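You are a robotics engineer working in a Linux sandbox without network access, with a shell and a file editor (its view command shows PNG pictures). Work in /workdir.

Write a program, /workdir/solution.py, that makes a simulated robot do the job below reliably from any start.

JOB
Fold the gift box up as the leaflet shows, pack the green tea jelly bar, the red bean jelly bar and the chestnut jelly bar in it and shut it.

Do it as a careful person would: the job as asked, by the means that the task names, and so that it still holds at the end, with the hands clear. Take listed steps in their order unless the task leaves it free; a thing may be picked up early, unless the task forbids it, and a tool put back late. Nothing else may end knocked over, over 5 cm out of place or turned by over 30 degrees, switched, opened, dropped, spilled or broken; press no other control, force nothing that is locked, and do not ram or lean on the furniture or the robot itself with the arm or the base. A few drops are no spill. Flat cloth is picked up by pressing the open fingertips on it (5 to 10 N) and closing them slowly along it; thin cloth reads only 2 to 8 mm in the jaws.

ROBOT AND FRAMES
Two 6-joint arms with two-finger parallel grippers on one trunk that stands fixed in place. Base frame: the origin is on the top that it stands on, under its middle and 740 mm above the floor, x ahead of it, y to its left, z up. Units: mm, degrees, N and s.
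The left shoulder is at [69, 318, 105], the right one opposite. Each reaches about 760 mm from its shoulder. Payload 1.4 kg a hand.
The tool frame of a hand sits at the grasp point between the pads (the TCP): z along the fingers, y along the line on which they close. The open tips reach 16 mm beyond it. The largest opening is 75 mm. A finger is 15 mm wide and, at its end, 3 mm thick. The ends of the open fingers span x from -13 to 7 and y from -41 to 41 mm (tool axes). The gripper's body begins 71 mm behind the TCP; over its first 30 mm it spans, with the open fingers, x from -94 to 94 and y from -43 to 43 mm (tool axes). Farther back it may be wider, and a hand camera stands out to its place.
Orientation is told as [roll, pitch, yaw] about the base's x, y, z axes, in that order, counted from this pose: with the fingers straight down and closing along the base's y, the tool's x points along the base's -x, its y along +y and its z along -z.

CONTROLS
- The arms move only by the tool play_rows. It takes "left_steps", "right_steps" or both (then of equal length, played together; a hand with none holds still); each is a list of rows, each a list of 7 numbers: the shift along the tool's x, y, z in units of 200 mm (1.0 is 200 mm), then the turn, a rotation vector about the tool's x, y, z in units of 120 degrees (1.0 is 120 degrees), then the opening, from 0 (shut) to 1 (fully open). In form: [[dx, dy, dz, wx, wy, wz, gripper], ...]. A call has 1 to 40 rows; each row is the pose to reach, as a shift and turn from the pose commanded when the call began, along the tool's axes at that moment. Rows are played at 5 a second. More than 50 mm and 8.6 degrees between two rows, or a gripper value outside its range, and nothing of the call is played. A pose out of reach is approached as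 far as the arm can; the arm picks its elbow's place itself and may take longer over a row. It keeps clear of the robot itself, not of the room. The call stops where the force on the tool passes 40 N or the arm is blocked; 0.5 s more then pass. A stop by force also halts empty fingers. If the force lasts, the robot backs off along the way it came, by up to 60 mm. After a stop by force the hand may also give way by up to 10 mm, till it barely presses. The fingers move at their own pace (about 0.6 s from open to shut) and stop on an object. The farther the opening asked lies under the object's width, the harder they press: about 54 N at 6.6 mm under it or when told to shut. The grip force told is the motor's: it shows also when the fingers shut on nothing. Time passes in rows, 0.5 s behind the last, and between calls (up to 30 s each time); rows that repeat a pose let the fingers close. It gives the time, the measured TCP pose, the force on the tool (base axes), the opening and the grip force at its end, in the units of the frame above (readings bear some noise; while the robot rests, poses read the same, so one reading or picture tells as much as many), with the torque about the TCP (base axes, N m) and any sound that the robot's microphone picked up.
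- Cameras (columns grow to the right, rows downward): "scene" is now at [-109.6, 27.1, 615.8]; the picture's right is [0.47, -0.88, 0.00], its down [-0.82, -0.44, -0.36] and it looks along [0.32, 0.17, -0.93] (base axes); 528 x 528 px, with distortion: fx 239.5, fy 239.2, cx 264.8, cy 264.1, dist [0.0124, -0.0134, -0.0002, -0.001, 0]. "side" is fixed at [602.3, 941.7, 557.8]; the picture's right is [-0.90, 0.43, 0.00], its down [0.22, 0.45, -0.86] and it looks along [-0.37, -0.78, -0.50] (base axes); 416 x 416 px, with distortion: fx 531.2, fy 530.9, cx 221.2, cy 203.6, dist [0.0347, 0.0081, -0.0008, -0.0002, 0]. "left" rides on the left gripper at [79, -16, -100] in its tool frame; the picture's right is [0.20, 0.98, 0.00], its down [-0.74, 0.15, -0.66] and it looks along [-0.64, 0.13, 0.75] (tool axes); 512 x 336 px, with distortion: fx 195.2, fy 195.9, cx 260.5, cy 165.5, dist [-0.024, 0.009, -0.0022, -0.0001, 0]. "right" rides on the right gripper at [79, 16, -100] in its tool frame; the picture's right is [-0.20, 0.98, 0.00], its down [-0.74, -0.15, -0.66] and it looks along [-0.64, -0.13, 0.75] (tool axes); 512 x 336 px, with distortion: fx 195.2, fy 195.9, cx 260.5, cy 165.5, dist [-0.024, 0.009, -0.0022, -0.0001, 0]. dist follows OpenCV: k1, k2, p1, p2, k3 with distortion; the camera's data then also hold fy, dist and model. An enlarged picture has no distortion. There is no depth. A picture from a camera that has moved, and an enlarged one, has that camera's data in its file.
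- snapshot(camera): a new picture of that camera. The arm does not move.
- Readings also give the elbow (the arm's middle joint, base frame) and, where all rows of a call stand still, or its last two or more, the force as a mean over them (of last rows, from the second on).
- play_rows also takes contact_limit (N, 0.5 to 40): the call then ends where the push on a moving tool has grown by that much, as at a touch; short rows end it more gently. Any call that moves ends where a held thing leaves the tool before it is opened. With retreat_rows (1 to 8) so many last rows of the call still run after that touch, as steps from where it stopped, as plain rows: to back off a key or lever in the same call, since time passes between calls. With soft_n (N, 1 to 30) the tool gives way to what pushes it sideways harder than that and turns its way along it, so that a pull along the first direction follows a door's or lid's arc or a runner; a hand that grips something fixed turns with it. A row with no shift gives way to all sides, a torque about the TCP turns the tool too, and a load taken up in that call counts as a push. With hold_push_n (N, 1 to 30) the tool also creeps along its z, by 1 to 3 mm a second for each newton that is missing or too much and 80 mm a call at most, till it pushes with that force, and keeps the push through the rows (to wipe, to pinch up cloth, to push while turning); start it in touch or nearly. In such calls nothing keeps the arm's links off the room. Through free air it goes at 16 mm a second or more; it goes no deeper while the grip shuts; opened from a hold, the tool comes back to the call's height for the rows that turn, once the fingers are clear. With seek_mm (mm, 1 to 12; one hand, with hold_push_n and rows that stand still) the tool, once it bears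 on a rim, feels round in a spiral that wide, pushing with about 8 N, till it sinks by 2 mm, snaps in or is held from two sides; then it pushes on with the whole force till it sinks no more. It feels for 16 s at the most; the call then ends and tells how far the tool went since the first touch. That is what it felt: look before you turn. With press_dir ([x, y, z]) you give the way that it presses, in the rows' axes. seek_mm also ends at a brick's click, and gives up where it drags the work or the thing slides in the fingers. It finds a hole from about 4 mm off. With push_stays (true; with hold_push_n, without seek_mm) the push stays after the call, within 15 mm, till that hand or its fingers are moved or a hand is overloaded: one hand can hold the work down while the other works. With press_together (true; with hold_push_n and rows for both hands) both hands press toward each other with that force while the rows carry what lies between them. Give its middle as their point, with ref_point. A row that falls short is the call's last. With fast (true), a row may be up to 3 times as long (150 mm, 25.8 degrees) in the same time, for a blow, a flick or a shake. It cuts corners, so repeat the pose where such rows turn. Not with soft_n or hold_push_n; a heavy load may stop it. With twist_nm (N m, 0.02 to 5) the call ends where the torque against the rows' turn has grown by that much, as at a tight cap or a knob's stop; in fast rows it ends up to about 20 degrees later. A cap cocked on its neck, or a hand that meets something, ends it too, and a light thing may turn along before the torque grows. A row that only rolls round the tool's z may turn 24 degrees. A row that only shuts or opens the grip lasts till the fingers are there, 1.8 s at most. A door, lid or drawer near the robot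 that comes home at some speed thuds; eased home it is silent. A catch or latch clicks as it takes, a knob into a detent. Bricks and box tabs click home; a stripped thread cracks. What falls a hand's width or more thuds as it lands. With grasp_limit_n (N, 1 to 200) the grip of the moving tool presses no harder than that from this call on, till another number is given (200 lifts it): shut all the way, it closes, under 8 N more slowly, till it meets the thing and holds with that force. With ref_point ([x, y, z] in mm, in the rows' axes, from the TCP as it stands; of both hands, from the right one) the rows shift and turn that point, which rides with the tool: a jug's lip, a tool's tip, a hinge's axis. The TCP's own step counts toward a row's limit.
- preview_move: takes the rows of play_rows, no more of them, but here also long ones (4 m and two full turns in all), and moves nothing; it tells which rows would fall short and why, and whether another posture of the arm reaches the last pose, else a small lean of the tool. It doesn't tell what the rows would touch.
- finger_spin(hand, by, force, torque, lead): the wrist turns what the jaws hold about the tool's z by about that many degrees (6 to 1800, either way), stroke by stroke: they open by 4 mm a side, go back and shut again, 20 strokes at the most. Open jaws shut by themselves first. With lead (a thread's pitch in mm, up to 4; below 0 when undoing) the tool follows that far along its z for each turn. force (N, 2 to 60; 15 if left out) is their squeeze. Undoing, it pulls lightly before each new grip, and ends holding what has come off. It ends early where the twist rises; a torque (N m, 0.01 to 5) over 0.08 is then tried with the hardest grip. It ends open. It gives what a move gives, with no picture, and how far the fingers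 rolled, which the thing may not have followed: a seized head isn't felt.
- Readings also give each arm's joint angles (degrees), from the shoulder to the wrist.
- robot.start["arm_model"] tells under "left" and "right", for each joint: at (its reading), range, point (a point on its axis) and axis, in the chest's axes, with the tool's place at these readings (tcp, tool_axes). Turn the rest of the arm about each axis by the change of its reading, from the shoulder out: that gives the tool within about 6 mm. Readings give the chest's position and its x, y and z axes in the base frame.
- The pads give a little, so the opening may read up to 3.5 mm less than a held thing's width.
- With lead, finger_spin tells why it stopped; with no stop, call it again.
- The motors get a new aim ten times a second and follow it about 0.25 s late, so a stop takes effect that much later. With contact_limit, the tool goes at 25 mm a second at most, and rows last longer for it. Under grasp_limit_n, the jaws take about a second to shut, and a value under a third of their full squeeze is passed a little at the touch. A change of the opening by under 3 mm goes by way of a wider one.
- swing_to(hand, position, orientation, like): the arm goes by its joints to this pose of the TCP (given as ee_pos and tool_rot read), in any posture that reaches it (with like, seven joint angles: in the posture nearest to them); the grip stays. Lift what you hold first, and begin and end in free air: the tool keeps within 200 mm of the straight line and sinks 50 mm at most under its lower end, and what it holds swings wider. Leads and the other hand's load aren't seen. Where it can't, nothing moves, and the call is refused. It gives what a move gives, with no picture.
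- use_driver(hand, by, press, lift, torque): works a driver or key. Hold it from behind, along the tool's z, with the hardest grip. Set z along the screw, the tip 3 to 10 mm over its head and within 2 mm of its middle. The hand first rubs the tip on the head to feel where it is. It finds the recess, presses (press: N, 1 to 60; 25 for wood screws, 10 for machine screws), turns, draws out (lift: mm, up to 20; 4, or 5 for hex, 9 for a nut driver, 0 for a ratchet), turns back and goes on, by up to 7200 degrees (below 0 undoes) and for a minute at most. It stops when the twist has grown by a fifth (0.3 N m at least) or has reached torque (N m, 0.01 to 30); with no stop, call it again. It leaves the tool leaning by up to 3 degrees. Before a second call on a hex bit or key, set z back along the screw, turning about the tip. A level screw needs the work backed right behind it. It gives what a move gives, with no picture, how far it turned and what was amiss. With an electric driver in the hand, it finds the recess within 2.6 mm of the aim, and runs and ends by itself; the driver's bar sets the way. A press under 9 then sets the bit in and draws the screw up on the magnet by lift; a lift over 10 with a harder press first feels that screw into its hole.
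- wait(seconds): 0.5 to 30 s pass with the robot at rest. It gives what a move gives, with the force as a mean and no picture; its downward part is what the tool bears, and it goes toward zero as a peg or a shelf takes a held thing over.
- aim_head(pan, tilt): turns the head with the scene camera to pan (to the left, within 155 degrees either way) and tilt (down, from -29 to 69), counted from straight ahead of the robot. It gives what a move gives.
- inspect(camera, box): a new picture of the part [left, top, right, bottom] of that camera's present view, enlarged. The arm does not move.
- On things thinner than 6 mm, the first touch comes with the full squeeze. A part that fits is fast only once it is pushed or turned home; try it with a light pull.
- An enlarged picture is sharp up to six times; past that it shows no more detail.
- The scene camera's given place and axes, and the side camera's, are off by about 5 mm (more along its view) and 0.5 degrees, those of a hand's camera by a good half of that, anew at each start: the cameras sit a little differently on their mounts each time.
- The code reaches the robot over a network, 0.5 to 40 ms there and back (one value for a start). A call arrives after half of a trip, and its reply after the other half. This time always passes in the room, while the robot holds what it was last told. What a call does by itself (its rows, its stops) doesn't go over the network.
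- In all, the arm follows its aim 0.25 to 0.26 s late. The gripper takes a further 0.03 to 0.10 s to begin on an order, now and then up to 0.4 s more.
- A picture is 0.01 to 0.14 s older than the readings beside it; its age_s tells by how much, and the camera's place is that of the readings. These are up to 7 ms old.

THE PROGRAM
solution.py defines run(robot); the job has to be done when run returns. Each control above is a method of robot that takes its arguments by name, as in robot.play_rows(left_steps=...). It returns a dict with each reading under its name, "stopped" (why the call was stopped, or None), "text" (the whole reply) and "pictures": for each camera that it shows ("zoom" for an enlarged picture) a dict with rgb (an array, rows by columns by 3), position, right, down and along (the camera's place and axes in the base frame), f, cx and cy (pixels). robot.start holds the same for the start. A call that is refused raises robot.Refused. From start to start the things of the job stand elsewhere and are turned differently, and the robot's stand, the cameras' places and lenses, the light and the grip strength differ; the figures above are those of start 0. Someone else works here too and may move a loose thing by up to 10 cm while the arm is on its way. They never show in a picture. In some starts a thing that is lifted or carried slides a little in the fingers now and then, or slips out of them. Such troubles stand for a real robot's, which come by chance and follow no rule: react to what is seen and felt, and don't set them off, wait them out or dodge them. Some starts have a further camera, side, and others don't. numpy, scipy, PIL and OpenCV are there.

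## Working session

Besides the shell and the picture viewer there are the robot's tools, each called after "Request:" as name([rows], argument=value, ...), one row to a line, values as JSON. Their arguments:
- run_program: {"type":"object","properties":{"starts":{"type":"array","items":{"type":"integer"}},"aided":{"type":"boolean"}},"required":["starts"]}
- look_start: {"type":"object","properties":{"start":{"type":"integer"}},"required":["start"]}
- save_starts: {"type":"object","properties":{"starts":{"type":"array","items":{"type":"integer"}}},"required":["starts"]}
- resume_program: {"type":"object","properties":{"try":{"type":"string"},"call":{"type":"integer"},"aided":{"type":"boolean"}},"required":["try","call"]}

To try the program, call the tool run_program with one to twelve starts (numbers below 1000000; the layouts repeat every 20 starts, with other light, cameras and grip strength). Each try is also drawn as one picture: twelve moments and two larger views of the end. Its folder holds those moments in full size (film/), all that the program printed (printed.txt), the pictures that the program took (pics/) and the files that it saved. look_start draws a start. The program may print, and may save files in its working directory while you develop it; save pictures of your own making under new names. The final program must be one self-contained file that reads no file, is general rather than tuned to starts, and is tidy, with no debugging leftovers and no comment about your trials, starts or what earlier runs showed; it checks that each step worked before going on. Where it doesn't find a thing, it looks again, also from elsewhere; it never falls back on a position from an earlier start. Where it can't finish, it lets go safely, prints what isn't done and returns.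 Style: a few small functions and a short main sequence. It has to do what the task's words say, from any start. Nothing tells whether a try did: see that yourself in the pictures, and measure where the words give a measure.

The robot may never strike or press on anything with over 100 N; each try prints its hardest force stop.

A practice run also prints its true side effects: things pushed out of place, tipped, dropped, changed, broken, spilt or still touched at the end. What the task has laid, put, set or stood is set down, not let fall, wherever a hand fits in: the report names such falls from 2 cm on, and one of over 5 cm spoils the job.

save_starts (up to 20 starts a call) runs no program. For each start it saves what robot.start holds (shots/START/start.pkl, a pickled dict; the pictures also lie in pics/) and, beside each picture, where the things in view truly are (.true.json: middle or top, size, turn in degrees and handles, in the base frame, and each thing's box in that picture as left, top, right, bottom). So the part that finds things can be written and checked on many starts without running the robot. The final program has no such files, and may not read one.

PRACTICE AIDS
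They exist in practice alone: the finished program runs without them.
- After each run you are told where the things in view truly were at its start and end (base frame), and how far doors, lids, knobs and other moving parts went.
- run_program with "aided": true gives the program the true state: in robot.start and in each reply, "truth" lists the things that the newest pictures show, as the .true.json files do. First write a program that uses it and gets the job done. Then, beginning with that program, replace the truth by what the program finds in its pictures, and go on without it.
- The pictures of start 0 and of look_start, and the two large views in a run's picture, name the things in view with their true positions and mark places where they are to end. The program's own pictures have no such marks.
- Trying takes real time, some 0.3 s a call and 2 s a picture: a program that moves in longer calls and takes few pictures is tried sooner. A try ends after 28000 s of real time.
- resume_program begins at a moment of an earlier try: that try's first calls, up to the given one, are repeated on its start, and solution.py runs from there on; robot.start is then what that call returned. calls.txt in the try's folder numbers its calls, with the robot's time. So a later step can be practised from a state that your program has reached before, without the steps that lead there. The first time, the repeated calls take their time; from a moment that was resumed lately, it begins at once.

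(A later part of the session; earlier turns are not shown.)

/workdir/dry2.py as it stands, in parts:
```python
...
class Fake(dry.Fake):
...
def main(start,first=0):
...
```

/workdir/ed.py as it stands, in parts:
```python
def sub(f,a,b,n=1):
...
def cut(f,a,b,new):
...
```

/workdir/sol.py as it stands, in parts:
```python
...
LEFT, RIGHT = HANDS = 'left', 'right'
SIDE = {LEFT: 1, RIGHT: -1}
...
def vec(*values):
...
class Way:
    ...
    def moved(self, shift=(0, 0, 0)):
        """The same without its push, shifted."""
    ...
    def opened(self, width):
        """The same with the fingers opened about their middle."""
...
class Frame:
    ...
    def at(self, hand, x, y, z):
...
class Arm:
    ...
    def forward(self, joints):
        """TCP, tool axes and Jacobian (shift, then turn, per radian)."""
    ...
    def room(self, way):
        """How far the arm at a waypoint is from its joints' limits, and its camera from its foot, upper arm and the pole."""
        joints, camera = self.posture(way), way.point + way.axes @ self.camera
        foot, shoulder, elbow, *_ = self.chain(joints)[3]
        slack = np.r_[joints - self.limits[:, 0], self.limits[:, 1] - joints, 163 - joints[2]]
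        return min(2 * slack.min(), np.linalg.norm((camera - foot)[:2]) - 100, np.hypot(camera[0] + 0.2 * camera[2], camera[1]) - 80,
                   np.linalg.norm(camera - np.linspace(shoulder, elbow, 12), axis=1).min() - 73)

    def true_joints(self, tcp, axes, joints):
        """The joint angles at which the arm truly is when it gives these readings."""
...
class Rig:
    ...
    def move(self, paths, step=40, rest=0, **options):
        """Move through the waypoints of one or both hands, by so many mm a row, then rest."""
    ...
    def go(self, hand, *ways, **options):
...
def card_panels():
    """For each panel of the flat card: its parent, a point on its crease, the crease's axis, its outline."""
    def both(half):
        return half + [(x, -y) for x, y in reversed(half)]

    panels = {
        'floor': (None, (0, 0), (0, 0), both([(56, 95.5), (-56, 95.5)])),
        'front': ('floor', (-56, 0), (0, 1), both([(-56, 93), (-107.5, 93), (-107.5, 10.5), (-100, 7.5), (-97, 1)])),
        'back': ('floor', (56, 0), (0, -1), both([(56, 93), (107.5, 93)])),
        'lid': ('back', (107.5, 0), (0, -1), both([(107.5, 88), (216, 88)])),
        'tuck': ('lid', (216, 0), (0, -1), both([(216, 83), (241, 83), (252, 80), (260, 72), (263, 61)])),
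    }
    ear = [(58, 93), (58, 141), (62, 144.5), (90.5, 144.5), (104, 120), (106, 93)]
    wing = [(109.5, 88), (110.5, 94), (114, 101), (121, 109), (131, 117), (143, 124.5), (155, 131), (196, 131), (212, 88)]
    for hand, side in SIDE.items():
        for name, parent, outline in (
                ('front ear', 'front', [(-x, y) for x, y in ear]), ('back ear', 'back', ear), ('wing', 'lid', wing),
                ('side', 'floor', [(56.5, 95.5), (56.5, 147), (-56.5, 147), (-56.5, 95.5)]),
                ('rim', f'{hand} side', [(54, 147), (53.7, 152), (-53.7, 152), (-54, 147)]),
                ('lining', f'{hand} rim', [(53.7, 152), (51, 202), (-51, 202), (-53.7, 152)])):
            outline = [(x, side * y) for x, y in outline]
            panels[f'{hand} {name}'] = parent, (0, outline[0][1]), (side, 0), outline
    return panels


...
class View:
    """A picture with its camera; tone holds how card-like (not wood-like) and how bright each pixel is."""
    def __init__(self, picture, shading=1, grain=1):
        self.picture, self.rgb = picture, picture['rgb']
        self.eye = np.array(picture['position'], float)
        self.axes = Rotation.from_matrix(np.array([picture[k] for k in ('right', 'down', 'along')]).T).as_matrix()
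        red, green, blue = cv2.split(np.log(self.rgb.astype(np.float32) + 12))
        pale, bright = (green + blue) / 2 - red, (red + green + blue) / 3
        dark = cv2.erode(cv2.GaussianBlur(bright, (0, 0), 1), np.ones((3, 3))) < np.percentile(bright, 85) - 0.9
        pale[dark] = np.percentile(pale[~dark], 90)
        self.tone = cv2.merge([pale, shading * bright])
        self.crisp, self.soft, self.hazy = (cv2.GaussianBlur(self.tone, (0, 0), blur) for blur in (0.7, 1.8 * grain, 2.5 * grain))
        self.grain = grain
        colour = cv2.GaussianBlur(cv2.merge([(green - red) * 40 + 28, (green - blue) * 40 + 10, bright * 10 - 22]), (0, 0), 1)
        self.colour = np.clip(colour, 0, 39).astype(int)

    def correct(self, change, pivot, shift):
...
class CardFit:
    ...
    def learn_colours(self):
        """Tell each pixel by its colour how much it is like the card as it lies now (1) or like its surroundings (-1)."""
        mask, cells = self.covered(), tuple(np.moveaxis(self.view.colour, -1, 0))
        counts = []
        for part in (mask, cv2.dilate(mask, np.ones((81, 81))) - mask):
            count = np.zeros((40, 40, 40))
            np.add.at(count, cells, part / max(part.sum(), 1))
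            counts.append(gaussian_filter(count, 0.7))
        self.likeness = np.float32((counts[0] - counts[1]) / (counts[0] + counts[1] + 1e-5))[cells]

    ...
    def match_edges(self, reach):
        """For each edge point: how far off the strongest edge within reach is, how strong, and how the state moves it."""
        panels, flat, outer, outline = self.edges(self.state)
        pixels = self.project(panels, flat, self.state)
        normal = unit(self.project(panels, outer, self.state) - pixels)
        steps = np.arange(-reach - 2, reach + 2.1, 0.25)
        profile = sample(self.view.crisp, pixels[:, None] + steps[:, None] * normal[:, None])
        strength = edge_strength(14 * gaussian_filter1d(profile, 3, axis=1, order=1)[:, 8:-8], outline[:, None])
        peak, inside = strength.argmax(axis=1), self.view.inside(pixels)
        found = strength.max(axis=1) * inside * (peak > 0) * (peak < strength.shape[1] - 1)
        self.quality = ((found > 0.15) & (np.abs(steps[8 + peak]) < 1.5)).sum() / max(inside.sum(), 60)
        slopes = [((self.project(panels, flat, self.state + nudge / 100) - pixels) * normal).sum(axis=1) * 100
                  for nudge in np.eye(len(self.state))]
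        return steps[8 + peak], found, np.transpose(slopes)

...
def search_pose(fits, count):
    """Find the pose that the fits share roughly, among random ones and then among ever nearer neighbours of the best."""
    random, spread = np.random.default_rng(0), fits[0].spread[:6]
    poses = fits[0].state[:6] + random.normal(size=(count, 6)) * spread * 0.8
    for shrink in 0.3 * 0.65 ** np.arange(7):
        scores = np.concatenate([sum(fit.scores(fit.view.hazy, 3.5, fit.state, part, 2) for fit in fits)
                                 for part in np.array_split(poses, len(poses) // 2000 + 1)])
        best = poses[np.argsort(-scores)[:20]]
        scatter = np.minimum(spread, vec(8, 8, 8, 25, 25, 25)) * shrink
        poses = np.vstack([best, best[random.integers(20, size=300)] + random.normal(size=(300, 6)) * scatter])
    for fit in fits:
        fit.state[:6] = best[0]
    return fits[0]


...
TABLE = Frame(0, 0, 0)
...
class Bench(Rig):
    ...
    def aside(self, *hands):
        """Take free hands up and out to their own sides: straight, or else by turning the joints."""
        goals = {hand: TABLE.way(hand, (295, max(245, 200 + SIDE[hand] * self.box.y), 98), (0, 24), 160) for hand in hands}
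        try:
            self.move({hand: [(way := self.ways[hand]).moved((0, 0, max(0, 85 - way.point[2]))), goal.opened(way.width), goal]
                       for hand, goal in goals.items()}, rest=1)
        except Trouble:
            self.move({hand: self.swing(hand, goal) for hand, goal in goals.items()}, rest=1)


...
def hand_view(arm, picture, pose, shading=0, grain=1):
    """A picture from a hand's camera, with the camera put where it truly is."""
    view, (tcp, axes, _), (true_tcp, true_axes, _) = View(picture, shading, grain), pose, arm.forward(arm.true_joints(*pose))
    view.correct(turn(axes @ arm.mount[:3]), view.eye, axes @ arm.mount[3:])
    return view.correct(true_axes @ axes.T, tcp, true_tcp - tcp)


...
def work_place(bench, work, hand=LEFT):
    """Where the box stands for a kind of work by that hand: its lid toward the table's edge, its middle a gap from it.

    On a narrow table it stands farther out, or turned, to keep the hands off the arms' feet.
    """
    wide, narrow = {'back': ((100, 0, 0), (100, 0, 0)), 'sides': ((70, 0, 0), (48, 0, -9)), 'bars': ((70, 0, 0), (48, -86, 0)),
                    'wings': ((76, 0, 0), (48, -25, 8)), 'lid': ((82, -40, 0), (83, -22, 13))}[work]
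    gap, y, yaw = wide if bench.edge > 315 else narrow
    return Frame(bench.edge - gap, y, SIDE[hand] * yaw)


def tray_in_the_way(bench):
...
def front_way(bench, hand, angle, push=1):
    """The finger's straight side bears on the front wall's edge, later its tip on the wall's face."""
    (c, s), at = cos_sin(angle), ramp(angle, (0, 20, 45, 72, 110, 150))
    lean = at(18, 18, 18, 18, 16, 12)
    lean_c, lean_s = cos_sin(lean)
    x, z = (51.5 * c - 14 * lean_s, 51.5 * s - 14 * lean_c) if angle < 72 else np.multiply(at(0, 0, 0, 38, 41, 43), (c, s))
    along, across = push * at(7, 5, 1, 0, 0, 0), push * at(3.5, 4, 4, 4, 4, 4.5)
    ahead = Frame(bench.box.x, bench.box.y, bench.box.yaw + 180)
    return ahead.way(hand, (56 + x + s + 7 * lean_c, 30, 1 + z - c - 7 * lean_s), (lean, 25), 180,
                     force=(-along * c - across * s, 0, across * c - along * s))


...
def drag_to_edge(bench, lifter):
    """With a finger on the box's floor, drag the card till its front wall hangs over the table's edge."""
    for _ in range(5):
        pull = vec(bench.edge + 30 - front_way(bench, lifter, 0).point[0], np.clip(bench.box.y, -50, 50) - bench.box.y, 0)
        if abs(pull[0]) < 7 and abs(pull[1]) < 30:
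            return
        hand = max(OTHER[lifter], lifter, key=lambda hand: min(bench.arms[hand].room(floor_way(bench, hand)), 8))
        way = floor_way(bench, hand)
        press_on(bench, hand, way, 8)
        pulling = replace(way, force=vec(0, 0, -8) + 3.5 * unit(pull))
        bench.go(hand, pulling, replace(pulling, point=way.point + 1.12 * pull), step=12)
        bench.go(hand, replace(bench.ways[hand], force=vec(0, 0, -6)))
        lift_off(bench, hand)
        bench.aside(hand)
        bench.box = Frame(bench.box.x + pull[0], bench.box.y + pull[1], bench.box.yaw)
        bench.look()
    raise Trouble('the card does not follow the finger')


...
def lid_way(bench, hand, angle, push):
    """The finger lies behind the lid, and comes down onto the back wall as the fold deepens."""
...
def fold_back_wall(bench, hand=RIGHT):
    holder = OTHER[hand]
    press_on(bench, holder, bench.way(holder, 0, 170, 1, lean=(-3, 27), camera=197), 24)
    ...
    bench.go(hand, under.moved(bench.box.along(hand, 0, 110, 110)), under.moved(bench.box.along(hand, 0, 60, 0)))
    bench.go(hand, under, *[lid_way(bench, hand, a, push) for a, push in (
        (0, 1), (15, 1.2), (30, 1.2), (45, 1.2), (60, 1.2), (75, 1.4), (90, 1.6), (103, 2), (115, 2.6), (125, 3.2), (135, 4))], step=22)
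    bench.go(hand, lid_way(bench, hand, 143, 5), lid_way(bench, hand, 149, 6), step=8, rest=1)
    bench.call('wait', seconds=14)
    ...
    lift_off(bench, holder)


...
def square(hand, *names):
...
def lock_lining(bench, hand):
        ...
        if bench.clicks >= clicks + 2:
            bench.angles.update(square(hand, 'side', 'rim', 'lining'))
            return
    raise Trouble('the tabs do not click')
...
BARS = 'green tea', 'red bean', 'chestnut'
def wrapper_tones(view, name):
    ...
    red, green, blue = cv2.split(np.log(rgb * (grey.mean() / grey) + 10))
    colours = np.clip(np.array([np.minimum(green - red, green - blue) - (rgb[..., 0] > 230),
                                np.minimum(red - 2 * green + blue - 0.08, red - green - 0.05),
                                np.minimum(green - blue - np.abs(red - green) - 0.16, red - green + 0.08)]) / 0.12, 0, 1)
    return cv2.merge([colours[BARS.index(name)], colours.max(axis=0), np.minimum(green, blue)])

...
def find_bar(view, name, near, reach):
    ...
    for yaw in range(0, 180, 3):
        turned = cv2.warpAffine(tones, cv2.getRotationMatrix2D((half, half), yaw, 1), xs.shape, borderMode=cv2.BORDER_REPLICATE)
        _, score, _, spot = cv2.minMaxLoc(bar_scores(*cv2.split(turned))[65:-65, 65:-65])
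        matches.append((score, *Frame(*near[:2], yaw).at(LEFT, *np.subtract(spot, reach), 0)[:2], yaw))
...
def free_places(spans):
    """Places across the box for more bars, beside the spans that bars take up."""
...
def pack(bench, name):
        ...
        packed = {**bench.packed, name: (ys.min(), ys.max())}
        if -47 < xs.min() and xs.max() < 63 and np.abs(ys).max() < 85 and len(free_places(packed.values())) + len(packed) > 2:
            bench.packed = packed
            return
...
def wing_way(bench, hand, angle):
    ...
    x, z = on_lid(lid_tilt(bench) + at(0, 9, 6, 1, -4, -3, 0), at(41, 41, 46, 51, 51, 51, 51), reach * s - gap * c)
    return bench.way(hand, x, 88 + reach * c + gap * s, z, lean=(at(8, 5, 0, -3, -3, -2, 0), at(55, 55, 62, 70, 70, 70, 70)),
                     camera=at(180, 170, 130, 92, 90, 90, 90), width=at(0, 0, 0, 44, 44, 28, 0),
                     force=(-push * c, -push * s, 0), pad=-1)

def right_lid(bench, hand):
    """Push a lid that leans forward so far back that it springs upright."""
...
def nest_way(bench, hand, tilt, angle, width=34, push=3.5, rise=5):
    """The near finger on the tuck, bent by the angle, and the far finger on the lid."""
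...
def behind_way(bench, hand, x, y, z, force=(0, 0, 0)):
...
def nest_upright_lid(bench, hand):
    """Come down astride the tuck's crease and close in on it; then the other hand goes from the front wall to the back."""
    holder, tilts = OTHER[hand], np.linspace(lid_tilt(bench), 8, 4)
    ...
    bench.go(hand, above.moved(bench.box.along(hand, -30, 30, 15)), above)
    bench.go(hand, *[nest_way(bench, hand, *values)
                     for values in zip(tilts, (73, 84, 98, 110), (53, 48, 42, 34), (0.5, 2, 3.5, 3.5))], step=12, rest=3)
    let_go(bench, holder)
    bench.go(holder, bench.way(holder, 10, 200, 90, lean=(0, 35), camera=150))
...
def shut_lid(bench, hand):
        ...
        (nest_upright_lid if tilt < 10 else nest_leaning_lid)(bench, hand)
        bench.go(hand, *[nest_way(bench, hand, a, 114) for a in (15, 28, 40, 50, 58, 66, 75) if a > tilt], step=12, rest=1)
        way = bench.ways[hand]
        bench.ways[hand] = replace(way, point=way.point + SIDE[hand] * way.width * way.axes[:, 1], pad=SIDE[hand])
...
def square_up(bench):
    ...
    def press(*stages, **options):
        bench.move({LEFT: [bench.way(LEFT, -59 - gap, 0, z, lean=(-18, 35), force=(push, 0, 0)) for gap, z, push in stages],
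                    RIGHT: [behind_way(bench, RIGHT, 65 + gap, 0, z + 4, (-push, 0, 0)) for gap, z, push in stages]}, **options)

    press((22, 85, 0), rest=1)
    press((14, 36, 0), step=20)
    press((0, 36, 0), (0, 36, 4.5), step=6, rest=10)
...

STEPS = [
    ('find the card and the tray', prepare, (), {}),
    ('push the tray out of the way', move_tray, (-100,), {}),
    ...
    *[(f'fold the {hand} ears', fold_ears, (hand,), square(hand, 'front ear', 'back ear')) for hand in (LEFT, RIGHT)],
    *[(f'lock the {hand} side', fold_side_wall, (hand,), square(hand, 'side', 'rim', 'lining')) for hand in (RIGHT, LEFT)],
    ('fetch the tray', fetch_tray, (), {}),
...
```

```bash
cd /workdir; rm -rf tmp/src_089; cp -r src tmp/src_089; cp sol.py tmp/sol_089.py
cat > rowhash.py <<'E'
import dry2,hashlib,json,io,contextlib,numpy as np,sys
H=hashlib.md5(); P=dry2.Fake.play_rows
def p(s,**kw):
    H.update(json.dumps({k:(np.round(v,5)+0).tolist() for k,v in kw.items()}).encode()); return P(s,**kw)
dry2.Fake.play_rows=p
with contextlib.redirect_stdout(io.StringIO()):
    for s in (3,19): dry2.main(s)
print(H.hexdigest())
E
python3 rowhash.py
python3 - <<'E'
from ed import *
sub('a_core.py','''"""How far the arm at a waypoint is from its joints' limits, and its camera from its foot, upper arm and the pole."""''','''"""How far the arm at a waypoint is from its joints' limits, and its camera from foot, pole and upper arm."""''')
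sub('a_core.py','''np.linalg.norm((camera - foot)[:2]) - 100, np.hypot(camera[0] + 0.2 * camera[2], camera[1]) - 80,
''','''np.linalg.norm((camera - foot)[:2]) - 100,
                   np.hypot(camera[0] + 0.2 * camera[2], camera[1]) - 80,
''')
sub('b_card.py','''(143, 124.5), (155, 131), (196, 131), (212, 88)]''','''(143, 124.5),
            (155, 131), (196, 131), (212, 88)]''')
sub('b_card.py','''        self.crisp, self.soft, self.hazy = (cv2.GaussianBlur(self.tone, (0, 0), blur) for blur in (0.7, 1.8 * grain, 2.5 * grain))
        self.grain = grain
        colour = cv2.GaussianBlur(cv2.merge([(green - red) * 40 + 28, (green - blue) * 40 + 10, bright * 10 - 22]), (0, 0), 1)
        self.colour = np.clip(colour, 0, 39).astype(int)
''','''        self.grain, blurs = grain, (0.7, 1.8 * grain, 2.5 * grain)
        self.crisp, self.soft, self.hazy = (cv2.GaussianBlur(self.tone, (0, 0), blur) for blur in blurs)
        colour = cv2.merge([(green - red) * 40 + 28, (green - blue) * 40 + 10, bright * 10 - 22])
        self.colour = np.clip(cv2.GaussianBlur(colour, (0, 0), 1), 0, 39).astype(int)
''')
sub('b_card.py','''"""Tell each pixel by its colour how much it is like the card as it lies now (1) or like its surroundings (-1)."""''','''"""Rate each pixel by its colour, from like the card as it lies now (1) to like its surroundings (-1)."""''')
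sub('b_card.py','''"""For each edge point: how far off the strongest edge within reach is, how strong, and how the state moves it."""''','''"""For each edge point: the gap to the strongest edge in reach, its strength, and how the state moves it."""''')
sub('b_card.py','''"""Find the pose that the fits share roughly, among random ones and then among ever nearer neighbours of the best."""''','''"""Find the fits' shared pose roughly, among random ones and then among ever nearer neighbours of the best."""''')
cut('c_job.py',"        goals = {hand: TABLE.way(hand, (295","        except Trouble:\n            self.move({hand: self.swing",'''        goals, paths = {}, {}
        for hand in hands:
            way = self.ways[hand]
            goals[hand] = TABLE.way(hand, (295, max(245, 200 + SIDE[hand] * self.box.y), 98), (0, 24), 160)
            paths[hand] = way.moved((0, 0, max(0, 85 - way.point[2]))), goals[hand].opened(way.width), goals[hand]
        try:
            self.move(paths, rest=1)
''')
sub('c_job.py','''    view, (tcp, axes, _), (true_tcp, true_axes, _) = View(picture, shading, grain), pose, arm.forward(arm.true_joints(*pose))
''','''    (tcp, axes, _), (true_tcp, true_axes, _) = pose, arm.forward(arm.true_joints(*pose))
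    view = View(picture, shading, grain)
''')
cut('d_walls.py',"    wide, narrow = {'back'","    gap, y, yaw = wide",'''    wide, narrow = {'back': ((100, 0, 0), (100, 0, 0)),
                    'sides': ((70, 0, 0), (48, 0, -9)),
                    'bars': ((70, 0, 0), (48, -86, 0)),
                    'wings': ((76, 0, 0), (48, -25, 8)),
                    'lid': ((82, -40, 0), (83, -22, 13))}[work]
''')
sub('d_walls.py','''    x, z = (51.5 * c - 14 * lean_s, 51.5 * s - 14 * lean_c) if angle < 72 else np.multiply(at(0, 0, 0, 38, 41, 43), (c, s))
''','''    reach, beyond = (51.5, 14) if angle < 72 else (at(0, 0, 0, 38, 41, 43), 0)
    x, z = reach * c - beyond * lean_s, reach * s - beyond * lean_c
''')
sub('d_walls.py','''        pull = vec(bench.edge + 30 - front_way(bench, lifter, 0).point[0], np.clip(bench.box.y, -50, 50) - bench.box.y, 0)
''','''        pull = vec(bench.edge + 30 - front_way(bench, lifter, 0).point[0],
                   np.clip(bench.box.y, -50, 50) - bench.box.y, 0)
''')
cut('d_walls.py',"    bench.go(hand, under, *[lid_way(bench, hand, a, push) for a, push in (","    bench.go(hand, lid_way(bench, hand, 143",'''    angles = 0, 15, 30, 45, 60, 75, 90, 103, 115, 125, 135
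    pushes = 1, 1.2, 1.2, 1.2, 1.2, 1.4, 1.6, 2, 2.6, 3.2, 4
    bench.go(hand, under, *[lid_way(bench, hand, *stage) for stage in zip(angles, pushes)], step=22)
''')
cut('e_bars.py',"    colours = np.clip(np.array([","    return cv2.merge([colours",'''    colours = np.array([np.minimum(green - red, green - blue) - (rgb[..., 0] > 230),
                        np.minimum(red - 2 * green + blue - 0.08, red - green - 0.05),
                        np.minimum(green - blue - np.abs(red - green) - 0.16, red - green + 0.08)])
    colours = np.clip(colours / 0.12, 0, 1)
''')
sub('e_bars.py','''(half, half), yaw, 1), xs.shape, borderMode=cv2.BORDER_REPLICATE)''','''(half, half), yaw, 1), xs.shape,
                                borderMode=cv2.BORDER_REPLICATE)''')
sub('e_bars.py','''        if -47 < xs.min() and xs.max() < 63 and np.abs(ys).max() < 85 and len(free_places(packed.values())) + len(packed) > 2:
''','''        inside = -47 < xs.min() and xs.max() < 63 and np.abs(ys).max() < 85
        if inside and len(free_places(packed.values())) + len(packed) >= len(BARS):
''')
sub('f_lid.py','''    return bench.way(hand, x, 88 + reach * c + gap * s, z, lean=(at(8, 5, 0, -3, -3, -2, 0), at(55, 55, 62, 70, 70, 70, 70)),
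''','''    return bench.way(hand, x, 88 + reach * c + gap * s, z,
                     lean=(at(8, 5, 0, -3, -3, -2, 0), at(55, 55, 62, 70, 70, 70, 70)),
''')
sub('f_lid.py','''"""Come down astride the tuck's crease and close in on it; then the other hand goes from the front wall to the back."""''','''"""Come down astride the tuck's crease and close in on it; then the other hand goes behind the box."""''')
sub('f_lid.py','''    bench.go(hand, *[nest_way(bench, hand, *values)
                     for values in zip(tilts, (73, 84, 98, 110), (53, 48, 42, 34), (0.5, 2, 3.5, 3.5))], step=12, rest=3)
''','''    stages = zip(tilts, (73, 84, 98, 110), (53, 48, 42, 34), (0.5, 2, 3.5, 3.5))
    bench.go(hand, *[nest_way(bench, hand, *stage) for stage in stages], step=12, rest=3)
''')
sub('f_lid.py','''        bench.go(hand, *[nest_way(bench, hand, a, 114) for a in (15, 28, 40, 50, 58, 66, 75) if a > tilt], step=12, rest=1)
''','''        tilts = [a for a in (15, 28, 40, 50, 58, 66, 75) if a > tilt]
        bench.go(hand, *[nest_way(bench, hand, a, 114) for a in tilts], step=12, rest=1)
''')
cut('f_lid.py',"        bench.move({LEFT: [bench.way(LEFT, -59","\n    press((22, 85",'''        front = [bench.way(LEFT, -59 - gap, 0, z, lean=(-18, 35), force=(push, 0, 0)) for gap, z, push in stages]
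        back = [behind_way(bench, RIGHT, 65 + gap, 0, z + 4, (-push, 0, 0)) for gap, z, push in stages]
        bench.move({LEFT: front, RIGHT: back}, **options)
''')
sub('g_run.py','''square(hand, 'side', 'rim', 'lining')) for hand in (RIGHT, LEFT)],''','''square(hand, 'side', 'rim', 'lining'))
      for hand in (RIGHT, LEFT)],''')
sub('g_run.py','''STEPS = [
''','''# The task, the step with its arguments, the angles that creases must have afterwards and, if narrower, their slack.
STEPS = [
''')
E
./mk.sh; awk 'length>120{print FILENAME":"FNR": "length": "$0}' src/*.py; python3 rowhash.py; grep -n "#" sol.py | grep -v "# ---"; wc -l sol.py
```

```text
89779861aedc3cb7c2fb5e84c3eee964
89779861aedc3cb7c2fb5e84c3eee964
1459:# The task, the step with its arguments, the angles that creases must have afterwards and, if narrower, their slack.
1489 sol.py
```

```bash
cd /workdir; cp sol.py solution.py; cp sol.py tmp/sol_090.py; python3 -c "import solution; print(len(solution.STEPS))"
```

```text
19
```

Request:
run_program(starts=[90,91,92,93,94,95,96,97,98,159])

```text
start 90: the program ran to its end; ended at 249 s after 153 calls; force stops 0; side effects: none; picture: runs/090_start90/film.png
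truly, at the start (base frame, mm): gift box middle [208.0, 73.0, 1.0], turned 68.0 degrees; green tea jelly bar middle [220.0, 541.0, 13.0], turned -174.0 degrees; gift box inside top [205.0, 75.0, 2.0], turned 68.0 degrees; red bean jelly bar middle [224.0, 469.0, 13.0], turned 179.0 degrees; chestnut jelly bar middle [228.0, 397.0, 13.0], turned -175.0 degrees; sweets tray middle [224.0, 469.0, 6.0], turned -177.0 degrees; gift box left front ear middle [239.0, -66.0, 1.0], turned to -0.0 degrees (shut 90.0, open 0.0); gift box left inner wall middle [142.0, -92.0, 1.0], turned to 0.0 degrees (shut 90.0, open 0.0); gift box left wall top middle [152.0, -66.0, 1.0], turned to 0.0 degrees (shut 90.0, open 0.0); gift box left outer wall middle [163.0, -40.0, 1.0], turned to -0.0 degrees (shut 90.0, open 0.0); gift box front wall middle [284.0, 42.0, 1.0], turned to 0.0 degrees (shut 90.0, open 0.0); gift box right inner wall middle [275.0, 238.0, 1.0], turned to 0.0 degrees (shut 90.0, open 0.0); gift box right lid wing middle [95.0, 234.0, 1.0], turned to 0.0 degrees (shut 90.0, open 0.0); gift box right back ear middle [178.0, 213.0, 1.0], turned to 0.0 degrees (shut 90.0, open 0.0); gift box right wall top middle [265.0, 212.0, 1.0], turned to 0.0 degrees (shut 90.0, open 0.0); gift box left back ear middle [90.0, -6.0, 1.0], turned to 0.0 degrees (shut 90.0, open 0.0)
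truly, at the end (base frame, mm): gift box middle [208.0, 73.0, 1.0], turned 68.0 degrees; green tea jelly bar middle [220.0, 541.0, 13.0], turned -174.0 degrees; gift box inside top [205.0, 75.0, 2.0], turned 68.0 degrees; red bean jelly bar middle [224.0, 469.0, 13.0], turned 179.0 degrees; chestnut jelly bar middle [228.0, 397.0, 13.0], turned -175.0 degrees; gift box right inner wall middle [275.0, 238.0, 1.0], turned to 0.0 degrees (shut 90.0, open 0.0); gift box right wall top middle [265.0, 212.0, 1.0], turned to 0.0 degrees (shut 90.0, open 0.0); gift box right outer wall middle [254.0, 186.0, 1.0], turned to 0.0 degrees (shut 90.0, open 0.0); gift box right front ear middle [327.0, 152.0, 1.0], turned to -0.0 degrees (shut 90.0, open 0.0); gift box right back ear middle [178.0, 213.0, 1.0], turned to 0.0 degrees (shut 90.0, open 0.0); sweets tray middle [224.0, 469.0, 6.0], turned -177.0 degrees; gift box left front ear middle [239.0, -66.0, 1.0], turned to -0.0 degrees (shut 90.0, open 0.0); gift box right lid wing middle [95.0, 234.0, 1.0], turned to 0.0 degrees (shut 90.0, open 0.0); gift box left inner wall middle [142.0, -92.0, 1.0], turned to 0.0 degrees (shut 90.0, open 0.0); gift box left wall top middle [152.0, -66.0, 1.0], turned to 0.0 degrees (shut 90.0, open 0.0); gift box front wall middle [284.0, 42.0, 1.0], turned to 0.0 degrees (shut 90.0, open 0.0)
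truly, parts that move: gift box left front ear turns from 90 (shut) to 0 (open) degrees: -0 at the start, -0 to -0 on the way, -0 at the end; gift box left inner wall turns from 90 (shut) to 0 (open) degrees: 0 at the start, 0 to 0 on the way, 0 at the end; gift box left wall top turns from 90 (shut) to 0 (open) degrees: 0 at the start, 0 to 0 on the way, 0 at the end; gift box left outer wall turns from 90 (shut) to 0 (open) degrees: -0 at the start, -0 to -0 on the way, -0 at the end; gift box front wall turns from 90 (shut) to 0 (open) degrees: 0 at the start, 0 to 0 on the way, 0 at the end; gift box right inner wall turns from 90 (shut) to 0 (open) degrees: 0 at the start, 0 to 0 on the way, 0 at the end; gift box right lid wing turns from 90 (shut) to 0 (open) degrees: 0 at the start, 0 to 0 on the way, 0 at the end; gift box right back ear turns from 90 (shut) to 0 (open) degrees: 0 at the start, 0 to 0 on the way, 0 at the end
Trying to find the card and the tray: the right camera does not see the card where the head does
Trying to find the card and the tray: the right camera does not see the card where the head does
Trying to find the card and the tray: the right camera does not see the card where the head does
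Giving up (it has failed three times). Not done: find the card and the tray, push the tray out of the way, fold the front wall, turn the card round, fold the back wall, fold the left ears, fold the right ears, lock the right side, lock the left side, fetch the tray, pack the green tea bar, pack the red bean bar, pack the chestnut bar, put the tray back, fold the right wing, fold the left wing, fold the tuck, shut the lid, square the box up

start 91: the program ran to its end; ended at 960 s after 427 calls; force stops 0; side effects: none; picture: runs/090_start91/film.png
truly, at the start (base frame, mm): gift box middle [201.0, 118.0, 1.0], turned 109.0 degrees; green tea jelly bar middle [83.0, 497.0, 13.0], turned -103.0 degrees; gift box inside top [197.0, 116.0, 2.0], turned 109.0 degrees; red bean jelly bar middle [153.0, 477.0, 13.0], turned -110.0 degrees; chestnut jelly bar middle [222.0, 458.0, 13.0], turned -104.0 degrees; gift box right front ear middle [237.0, 256.0, 1.0], turned to -0.0 degrees (shut 90.0, open 0.0); gift box front wall middle [278.0, 145.0, 1.0], turned to 0.0 degrees (shut 90.0, open 0.0); gift box right outer wall middle [160.0, 233.0, 1.0], turned to 0.0 degrees (shut 90.0, open 0.0); gift box right wall top middle [151.0, 259.0, 1.0], turned to 0.0 degrees (shut 90.0, open 0.0); gift box right inner wall middle [142.0, 286.0, 1.0], turned to 0.0 degrees (shut 90.0, open 0.0); gift box left front ear middle [316.0, 33.0, 1.0], turned to -0.0 degrees (shut 90.0, open 0.0); gift box left inner wall middle [260.0, -50.0, 1.0], turned to 0.0 degrees (shut 90.0, open 0.0); sweets tray middle [153.0, 477.0, 6.0], turned -106.0 degrees; gift box left wall top middle [250.0, -24.0, 1.0], turned to 0.0 degrees (shut 90.0, open 0.0); gift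 box right back ear middle [86.0, 202.0, 1.0], turned to 0.0 degrees (shut 90.0, open 0.0); gift box left outer wall middle [241.0, 3.0, 1.0], turned to -0.0 degrees (shut 90.0, open 0.0)
truly, at the end (base frame, mm): gift box middle [264.0, -42.0, 1.0], turned -90.0 degrees; green tea jelly bar middle [272.0, -86.0, 11.0], turned 180.0 degrees; gift box inside top [268.0, -42.0, 2.0], turned -90.0 degrees; red bean jelly bar middle [274.0, -43.0, 11.0], turned 180.0 degrees; chestnut jelly bar middle [270.0, -1.0, 11.0], turned 179.0 degrees; gift box right wall top middle [263.0, -136.0, 53.0], turned to 88.6 degrees (shut 90.0, open 0.0); gift box right back ear middle [294.0, -136.0, 25.0], turned to 89.5 degrees (shut 90.0, open 0.0); gift box right outer wall middle [263.0, -138.0, 27.0], turned to 89.5 degrees (shut 90.0, open 0.0); gift box right lid wing middle [262.0, -129.0, 34.0], turned to 92.7 degrees (shut 90.0, open 0.0); gift box right inner wall middle [263.0, -133.0, 28.0], turned to 90.6 degrees (shut 90.0, open 0.0); gift box right front ear middle [232.0, -135.0, 25.0], turned to 89.5 degrees (shut 90.0, open 0.0); gift box left wall top middle [265.0, 52.0, 53.0], turned to 88.2 degrees (shut 90.0, open 0.0); gift box left outer wall middle [265.0, 54.0, 27.0], turned to 89.5 degrees (shut 90.0, open 0.0); gift box left back ear middle [296.0, 51.0, 25.0], turned to 89.5 degrees (shut 90.0, open 0.0); gift box left inner wall middle [265.0, 49.0, 28.0], turned to 91.0 degrees (shut 90.0, open 0.0); gift box lid middle [265.0, -42.0, 53.0], turned to 89.3 degrees (shut 90.0, open 0.0)
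truly, parts that move: gift box right front ear turns from 90 (shut) to 0 (open) degrees: -0 at the start, -14.4 to 149.7 on the way, 89.5 at the end; gift box front wall turns from 90 (shut) to 0 (open) degrees: 0 at the start, 0 to 144.7 on the way, 90.2 at the end; gift box right outer wall turns from 90 (shut) to 0 (open) degrees: 0 at the start, 0 to 90.5 on the way, 89.5 at the end; gift box right wall top turns from 90 (shut) to 0 (open) degrees: 0 at the start, -0.1 to 102.4 on the way, 88.6 at the end; gift box right inner wall turns from 90 (shut) to 0 (open) degrees: 0 at the start, -0.1 to 109 on the way, 90.6 at the end; gift box left front ear turns from 90 (shut) to 0 (open) degrees: -0 at the start, -14.4 to 150.1 on the way, 89.5 at the end; gift box left inner wall turns from 90 (shut) to 0 (open) degrees: 0 at the start, -1.2 to 109.1 on the way, 91 at the end; gift box left wall top turns from 90 (shut) to 0 (open) degrees: 0 at the start, -0.7 to 100.3 on the way, 88.2 at the end
Trying to lock the right side: the tabs do not click; the right side stands at -0 degrees; the right rim stands at 0 degrees; the right lining stands at 0 degrees
Trying to lock the left side: the tabs do not click; the left side stands at 12 degrees; the left rim stands at 0 degrees; the left lining stands at 0 degrees
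The box is folded, packed and shut.

start 92: the program ran to its end; ended at 863 s after 368 calls; force stops 0; side effects: none; picture: runs/090_start92/film.png
truly, at the start (base frame, mm): gift box middle [205.0, 58.0, 1.0], turned 67.0 degrees; green tea jelly bar middle [173.0, 409.0, 13.0], turned -5.0 degrees; gift box inside top [202.0, 60.0, 2.0], turned 67.0 degrees; red bean jelly bar middle [182.0, 480.0, 13.0], turned -12.0 degrees; chestnut jelly bar middle [192.0, 551.0, 13.0], turned -6.0 degrees; gift box right inner wall middle [274.0, 223.0, 1.0], turned to 0.0 degrees (shut 90.0, open 0.0); gift box right wall top middle [263.0, 197.0, 1.0], turned to 0.0 degrees (shut 90.0, open 0.0); gift box right front ear middle [325.0, 136.0, 1.0], turned to -0.0 degrees (shut 90.0, open 0.0); gift box right outer wall middle [252.0, 171.0, 1.0], turned to 0.0 degrees (shut 90.0, open 0.0); gift box right back ear middle [176.0, 198.0, 1.0], turned to 0.0 degrees (shut 90.0, open 0.0); gift box left front ear middle [234.0, -82.0, 1.0], turned to -0.0 degrees (shut 90.0, open 0.0); sweets tray middle [182.0, 480.0, 6.0], turned -8.0 degrees; gift box front wall middle [281.0, 27.0, 1.0], turned to 0.0 degrees (shut 90.0, open 0.0); gift box right lid wing middle [94.0, 220.0, 1.0], turned to 0.0 degrees (shut 90.0, open 0.0); gift box left inner wall middle [137.0, -106.0, 1.0], turned to 0.0 degrees (shut 90.0, open 0.0); gift box left wall top middle [147.0, -81.0, 1.0], turned to 0.0 degrees (shut 90.0, open 0.0)
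truly, at the end (base frame, mm): gift box middle [267.0, -41.0, 1.0], turned -90.0 degrees; green tea jelly bar middle [271.0, -89.0, 11.0], turned 1.0 degrees; red bean jelly bar middle [274.0, -53.0, 11.0], turned 5.0 degrees; chestnut jelly bar middle [274.0, -11.0, 11.0], turned 0.0 degrees; gift box right wall top middle [266.0, -135.0, 53.0], turned to 88.2 degrees (shut 90.0, open 0.0); gift box right outer wall middle [266.0, -137.0, 27.0], turned to 89.5 degrees (shut 90.0, open 0.0); gift box right back ear middle [297.0, -135.0, 25.0], turned to 89.5 degrees (shut 90.0, open 0.0); gift box right inner wall middle [266.0, -132.0, 28.0], turned to 91.0 degrees (shut 90.0, open 0.0); gift box right lid wing middle [264.0, -127.0, 35.0], turned to 94.2 degrees (shut 90.0, open 0.0); gift box right front ear middle [234.0, -134.0, 26.0], turned to 89.5 degrees (shut 90.0, open 0.0); gift box left wall top middle [268.0, 53.0, 53.0], turned to 88.2 degrees (shut 90.0, open 0.0); gift box left outer wall middle [268.0, 55.0, 27.0], turned to 89.5 degrees (shut 90.0, open 0.0); gift box lid middle [267.0, -41.0, 54.0], turned to 87.7 degrees (shut 90.0, open 0.0); gift box left back ear middle [299.0, 53.0, 25.0], turned to 89.5 degrees (shut 90.0, open 0.0); gift box left inner wall middle [268.0, 50.0, 28.0], turned to 91.0 degrees (shut 90.0, open 0.0); gift box left lid wing middle [265.0, 45.0, 35.0], turned to 94.2 degrees (shut 90.0, open 0.0)
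truly, parts that move: gift box right inner wall turns from 90 (shut) to 0 (open) degrees: 0 at the start, 0 to 105.3 on the way, 91 at the end; gift box right wall top turns from 90 (shut) to 0 (open) degrees: 0 at the start, 0 to 100.9 on the way, 88.2 at the end; gift box right front ear turns from 90 (shut) to 0 (open) degrees: -0 at the start, -12.9 to 149.9 on the way, 89.5 at the end; gift box right outer wall turns from 90 (shut) to 0 (open) degrees: 0 at the start, 0 to 90.5 on the way, 89.5 at the end; gift box right back ear turns from 90 (shut) to 0 (open) degrees: 0 at the start, -23.2 to 146.6 on the way, 89.5 at the end; gift box left front ear turns from 90 (shut) to 0 (open) degrees: -0 at the start, -12.9 to 153.5 on the way, 89.5 at the end; gift box front wall turns from 90 (shut) to 0 (open) degrees: 0 at the start, 0 to 143.9 on the way, 89.6 at the end; gift box right lid wing turns from 90 (shut) to 0 (open) degrees: 0 at the start, 0 to 172 on the way, 94.2 at the end
The green tea bar is looked for again: a pose was out of reach
The box is folded, packed and shut.

start 93: the program ran to its end; ended at 875 s after 379 calls; force stops 0; side effects: none; picture: runs/090_start93/film.png
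truly, at the start (base frame, mm): gift box middle [209.0, 112.0, 1.0], turned 79.0 degrees; green tea jelly bar middle [222.0, 386.0, 13.0], turned 10.0 degrees; gift box inside top [205.0, 113.0, 2.0], turned 79.0 degrees; red bean jelly bar middle [213.0, 457.0, 13.0], turned 3.0 degrees; chestnut jelly bar middle [203.0, 529.0, 13.0], turned 9.0 degrees; sweets tray middle [213.0, 457.0, 6.0], turned 7.0 degrees; gift box left front ear middle [266.0, -19.0, 1.0], turned to -0.0 degrees (shut 90.0, open 0.0); gift box left inner wall middle [176.0, -63.0, 1.0], turned to 0.0 degrees (shut 90.0, open 0.0); gift box left wall top middle [181.0, -36.0, 1.0], turned to 0.0 degrees (shut 90.0, open 0.0); gift box right inner wall middle [243.0, 287.0, 1.0], turned to 0.0 degrees (shut 90.0, open 0.0); gift box left outer wall middle [186.0, -8.0, 1.0], turned to -0.0 degrees (shut 90.0, open 0.0); gift box right wall top middle [238.0, 259.0, 1.0], turned to 0.0 degrees (shut 90.0, open 0.0); gift box right back ear middle [152.0, 243.0, 1.0], turned to 0.0 degrees (shut 90.0, open 0.0); gift box right lid wing middle [67.0, 248.0, 1.0], turned to 0.0 degrees (shut 90.0, open 0.0); gift box right outer wall middle [232.0, 232.0, 1.0], turned to 0.0 degrees (shut 90.0, open 0.0); gift box front wall middle [289.0, 96.0, 1.0], turned to 0.0 degrees (shut 90.0, open 0.0)
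truly, at the end (base frame, mm): gift box middle [258.0, -39.0, 1.0], turned -90.0 degrees; green tea jelly bar middle [267.0, -79.0, 11.0], turned -1.0 degrees; gift box inside top [262.0, -39.0, 2.0], turned -90.0 degrees; red bean jelly bar middle [263.0, -40.0, 11.0], turned -2.0 degrees; chestnut jelly bar middle [264.0, 9.0, 11.0], turned 1.0 degrees; gift box right wall top middle [257.0, -132.0, 53.0], turned to 88.6 degrees (shut 90.0, open 0.0); gift box right back ear middle [289.0, -132.0, 25.0], turned to 89.5 degrees (shut 90.0, open 0.0); gift box right outer wall middle [257.0, -135.0, 27.0], turned to 89.5 degrees (shut 90.0, open 0.0); gift box right inner wall middle [257.0, -129.0, 28.0], turned to 90.6 degrees (shut 90.0, open 0.0); gift box right lid wing middle [256.0, -125.0, 34.0], turned to 94.0 degrees (shut 90.0, open 0.0); gift box right front ear middle [225.0, -132.0, 26.0], turned to 89.5 degrees (shut 90.0, open 0.0); gift box left wall top middle [258.0, 55.0, 53.0], turned to 88.9 degrees (shut 90.0, open 0.0); gift box left outer wall middle [258.0, 57.0, 27.0], turned to 89.5 degrees (shut 90.0, open 0.0); gift box left back ear middle [289.0, 55.0, 25.0], turned to 89.5 degrees (shut 90.0, open 0.0); gift box lid middle [258.0, -39.0, 53.0], turned to 89.2 degrees (shut 90.0, open 0.0); gift box left inner wall middle [258.0, 52.0, 28.0], turned to 90.3 degrees (shut 90.0, open 0.0)
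truly, parts that move: gift box left front ear turns from 90 (shut) to 0 (open) degrees: -0 at the start, -13.3 to 151.8 on the way, 89.5 at the end; gift box left inner wall turns from 90 (shut) to 0 (open) degrees: 0 at the start, 0 to 100 on the way, 90.3 at the end; gift box left wall top turns from 90 (shut) to 0 (open) degrees: 0 at the start, -0.7 to 101.8 on the way, 88.9 at the end; gift box right inner wall turns from 90 (shut) to 0 (open) degrees: 0 at the start, 0 to 107.7 on the way, 90.6 at the end; gift box left outer wall turns from 90 (shut) to 0 (open) degrees: -0 at the start, -0.6 to 90.5 on the way, 89.5 at the end; gift box right wall top turns from 90 (shut) to 0 (open) degrees: 0 at the start, 0 to 99.8 on the way, 88.6 at the end; gift box right back ear turns from 90 (shut) to 0 (open) degrees: 0 at the start, -26.7 to 148.8 on the way, 89.5 at the end; gift box right lid wing turns from 90 (shut) to 0 (open) degrees: 0 at the start, 0 to 172 on the way, 94 at the end
The green tea bar is looked for again: stopped in row 3 (left hand): the held thing left the tool; the commanded pose is now the measured one
The box is folded, packed and shut.

start 94: the program ran to its end; ended at 867 s after 376 calls; force stops 0; side effects: none; picture: runs/090_start94/film.png
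truly, at the start (base frame, mm): gift box middle [190.0, 88.0, 1.0], turned 64.0 degrees; green tea jelly bar middle [184.0, 541.0, 13.0], turned 121.0 degrees; gift box inside top [186.0, 90.0, 2.0], turned 64.0 degrees; red bean jelly bar middle [121.0, 507.0, 13.0], turned 114.0 degrees; chestnut jelly bar middle [57.0, 474.0, 13.0], turned 120.0 degrees; gift box right inner wall middle [269.0, 247.0, 1.0], turned to 0.0 degrees (shut 90.0, open 0.0); gift box right wall top middle [256.0, 222.0, 1.0], turned to 0.0 degrees (shut 90.0, open 0.0); gift box right front ear middle [314.0, 158.0, 1.0], turned to -0.0 degrees (shut 90.0, open 0.0); gift box right outer wall middle [244.0, 197.0, 1.0], turned to 0.0 degrees (shut 90.0, open 0.0); gift box right back ear middle [170.0, 229.0, 1.0], turned to 0.0 degrees (shut 90.0, open 0.0); gift box front wall middle [263.0, 51.0, 1.0], turned to 0.0 degrees (shut 90.0, open 0.0); gift box right lid wing middle [89.0, 257.0, 1.0], turned to 0.0 degrees (shut 90.0, open 0.0); gift box left front ear middle [210.0, -54.0, 1.0], turned to -0.0 degrees (shut 90.0, open 0.0); gift box back wall middle [116.0, 124.0, 1.0], turned to -0.0 degrees (shut 90.0, open 0.0); sweets tray middle [121.0, 507.0, 6.0], turned 118.0 degrees; gift box left inner wall middle [111.0, -72.0, 1.0], turned to 0.0 degrees (shut 90.0, open 0.0)
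truly, at the end (base frame, mm): gift box middle [256.0, -36.0, 1.0], turned -91.0 degrees; green tea jelly bar middle [260.0, -83.0, 11.0], turned -1.0 degrees; gift box inside top [260.0, -36.0, 2.0], turned -91.0 degrees; red bean jelly bar middle [259.0, -45.0, 11.0], turned -2.0 degrees; chestnut jelly bar middle [269.0, -4.0, 11.0], turned -1.0 degrees; gift box right wall top middle [254.0, -130.0, 53.0], turned to 89.1 degrees (shut 90.0, open 0.0); gift box right back ear middle [286.0, -131.0, 26.0], turned to 89.5 degrees (shut 90.0, open 0.0); gift box right outer wall middle [254.0, -132.0, 27.0], turned to 89.5 degrees (shut 90.0, open 0.0); gift box right inner wall middle [254.0, -127.0, 28.0], turned to 90.1 degrees (shut 90.0, open 0.0); gift box right lid wing middle [254.0, -122.0, 34.0], turned to 94.1 degrees (shut 90.0, open 0.0); gift box right front ear middle [223.0, -129.0, 26.0], turned to 89.5 degrees (shut 90.0, open 0.0); gift box left wall top middle [258.0, 57.0, 53.0], turned to 88.9 degrees (shut 90.0, open 0.0); gift box left outer wall middle [258.0, 60.0, 27.0], turned to 89.5 degrees (shut 90.0, open 0.0); gift box left inner wall middle [258.0, 55.0, 28.0], turned to 90.3 degrees (shut 90.0, open 0.0); gift box left lid wing middle [258.0, 50.0, 34.0], turned to 93.8 degrees (shut 90.0, open 0.0); gift box lid middle [258.0, -36.0, 53.0], turned to 91.1 degrees (shut 90.0, open 0.0)
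truly, parts that move: gift box right inner wall turns from 90 (shut) to 0 (open) degrees: 0 at the start, 0 to 102.4 on the way, 90.1 at the end; gift box right wall top turns from 90 (shut) to 0 (open) degrees: 0 at the start, 0 to 101.5 on the way, 89.1 at the end; gift box right front ear turns from 90 (shut) to 0 (open) degrees: -0 at the start, -11 to 148.7 on the way, 89.5 at the end; gift box right outer wall turns from 90 (shut) to 0 (open) degrees: 0 at the start, 0 to 90.5 on the way, 89.5 at the end; gift box right back ear turns from 90 (shut) to 0 (open) degrees: 0 at the start, -22.5 to 149.1 on the way, 89.5 at the end; gift box front wall turns from 90 (shut) to 0 (open) degrees: 0 at the start, 0 to 143 on the way, 89.4 at the end; gift box right lid wing turns from 90 (shut) to 0 (open) degrees: 0 at the start, 0 to 172 on the way, 94.1 at the end; gift box left front ear turns from 90 (shut) to 0 (open) degrees: -0 at the start, -11 to 152.8 on the way, 89.5 at the end
The box is folded, packed and shut.

start 95: the program ran to its end; ended at 814 s after 352 calls; force stops 0; side effects: none; picture: runs/090_start95/film.png
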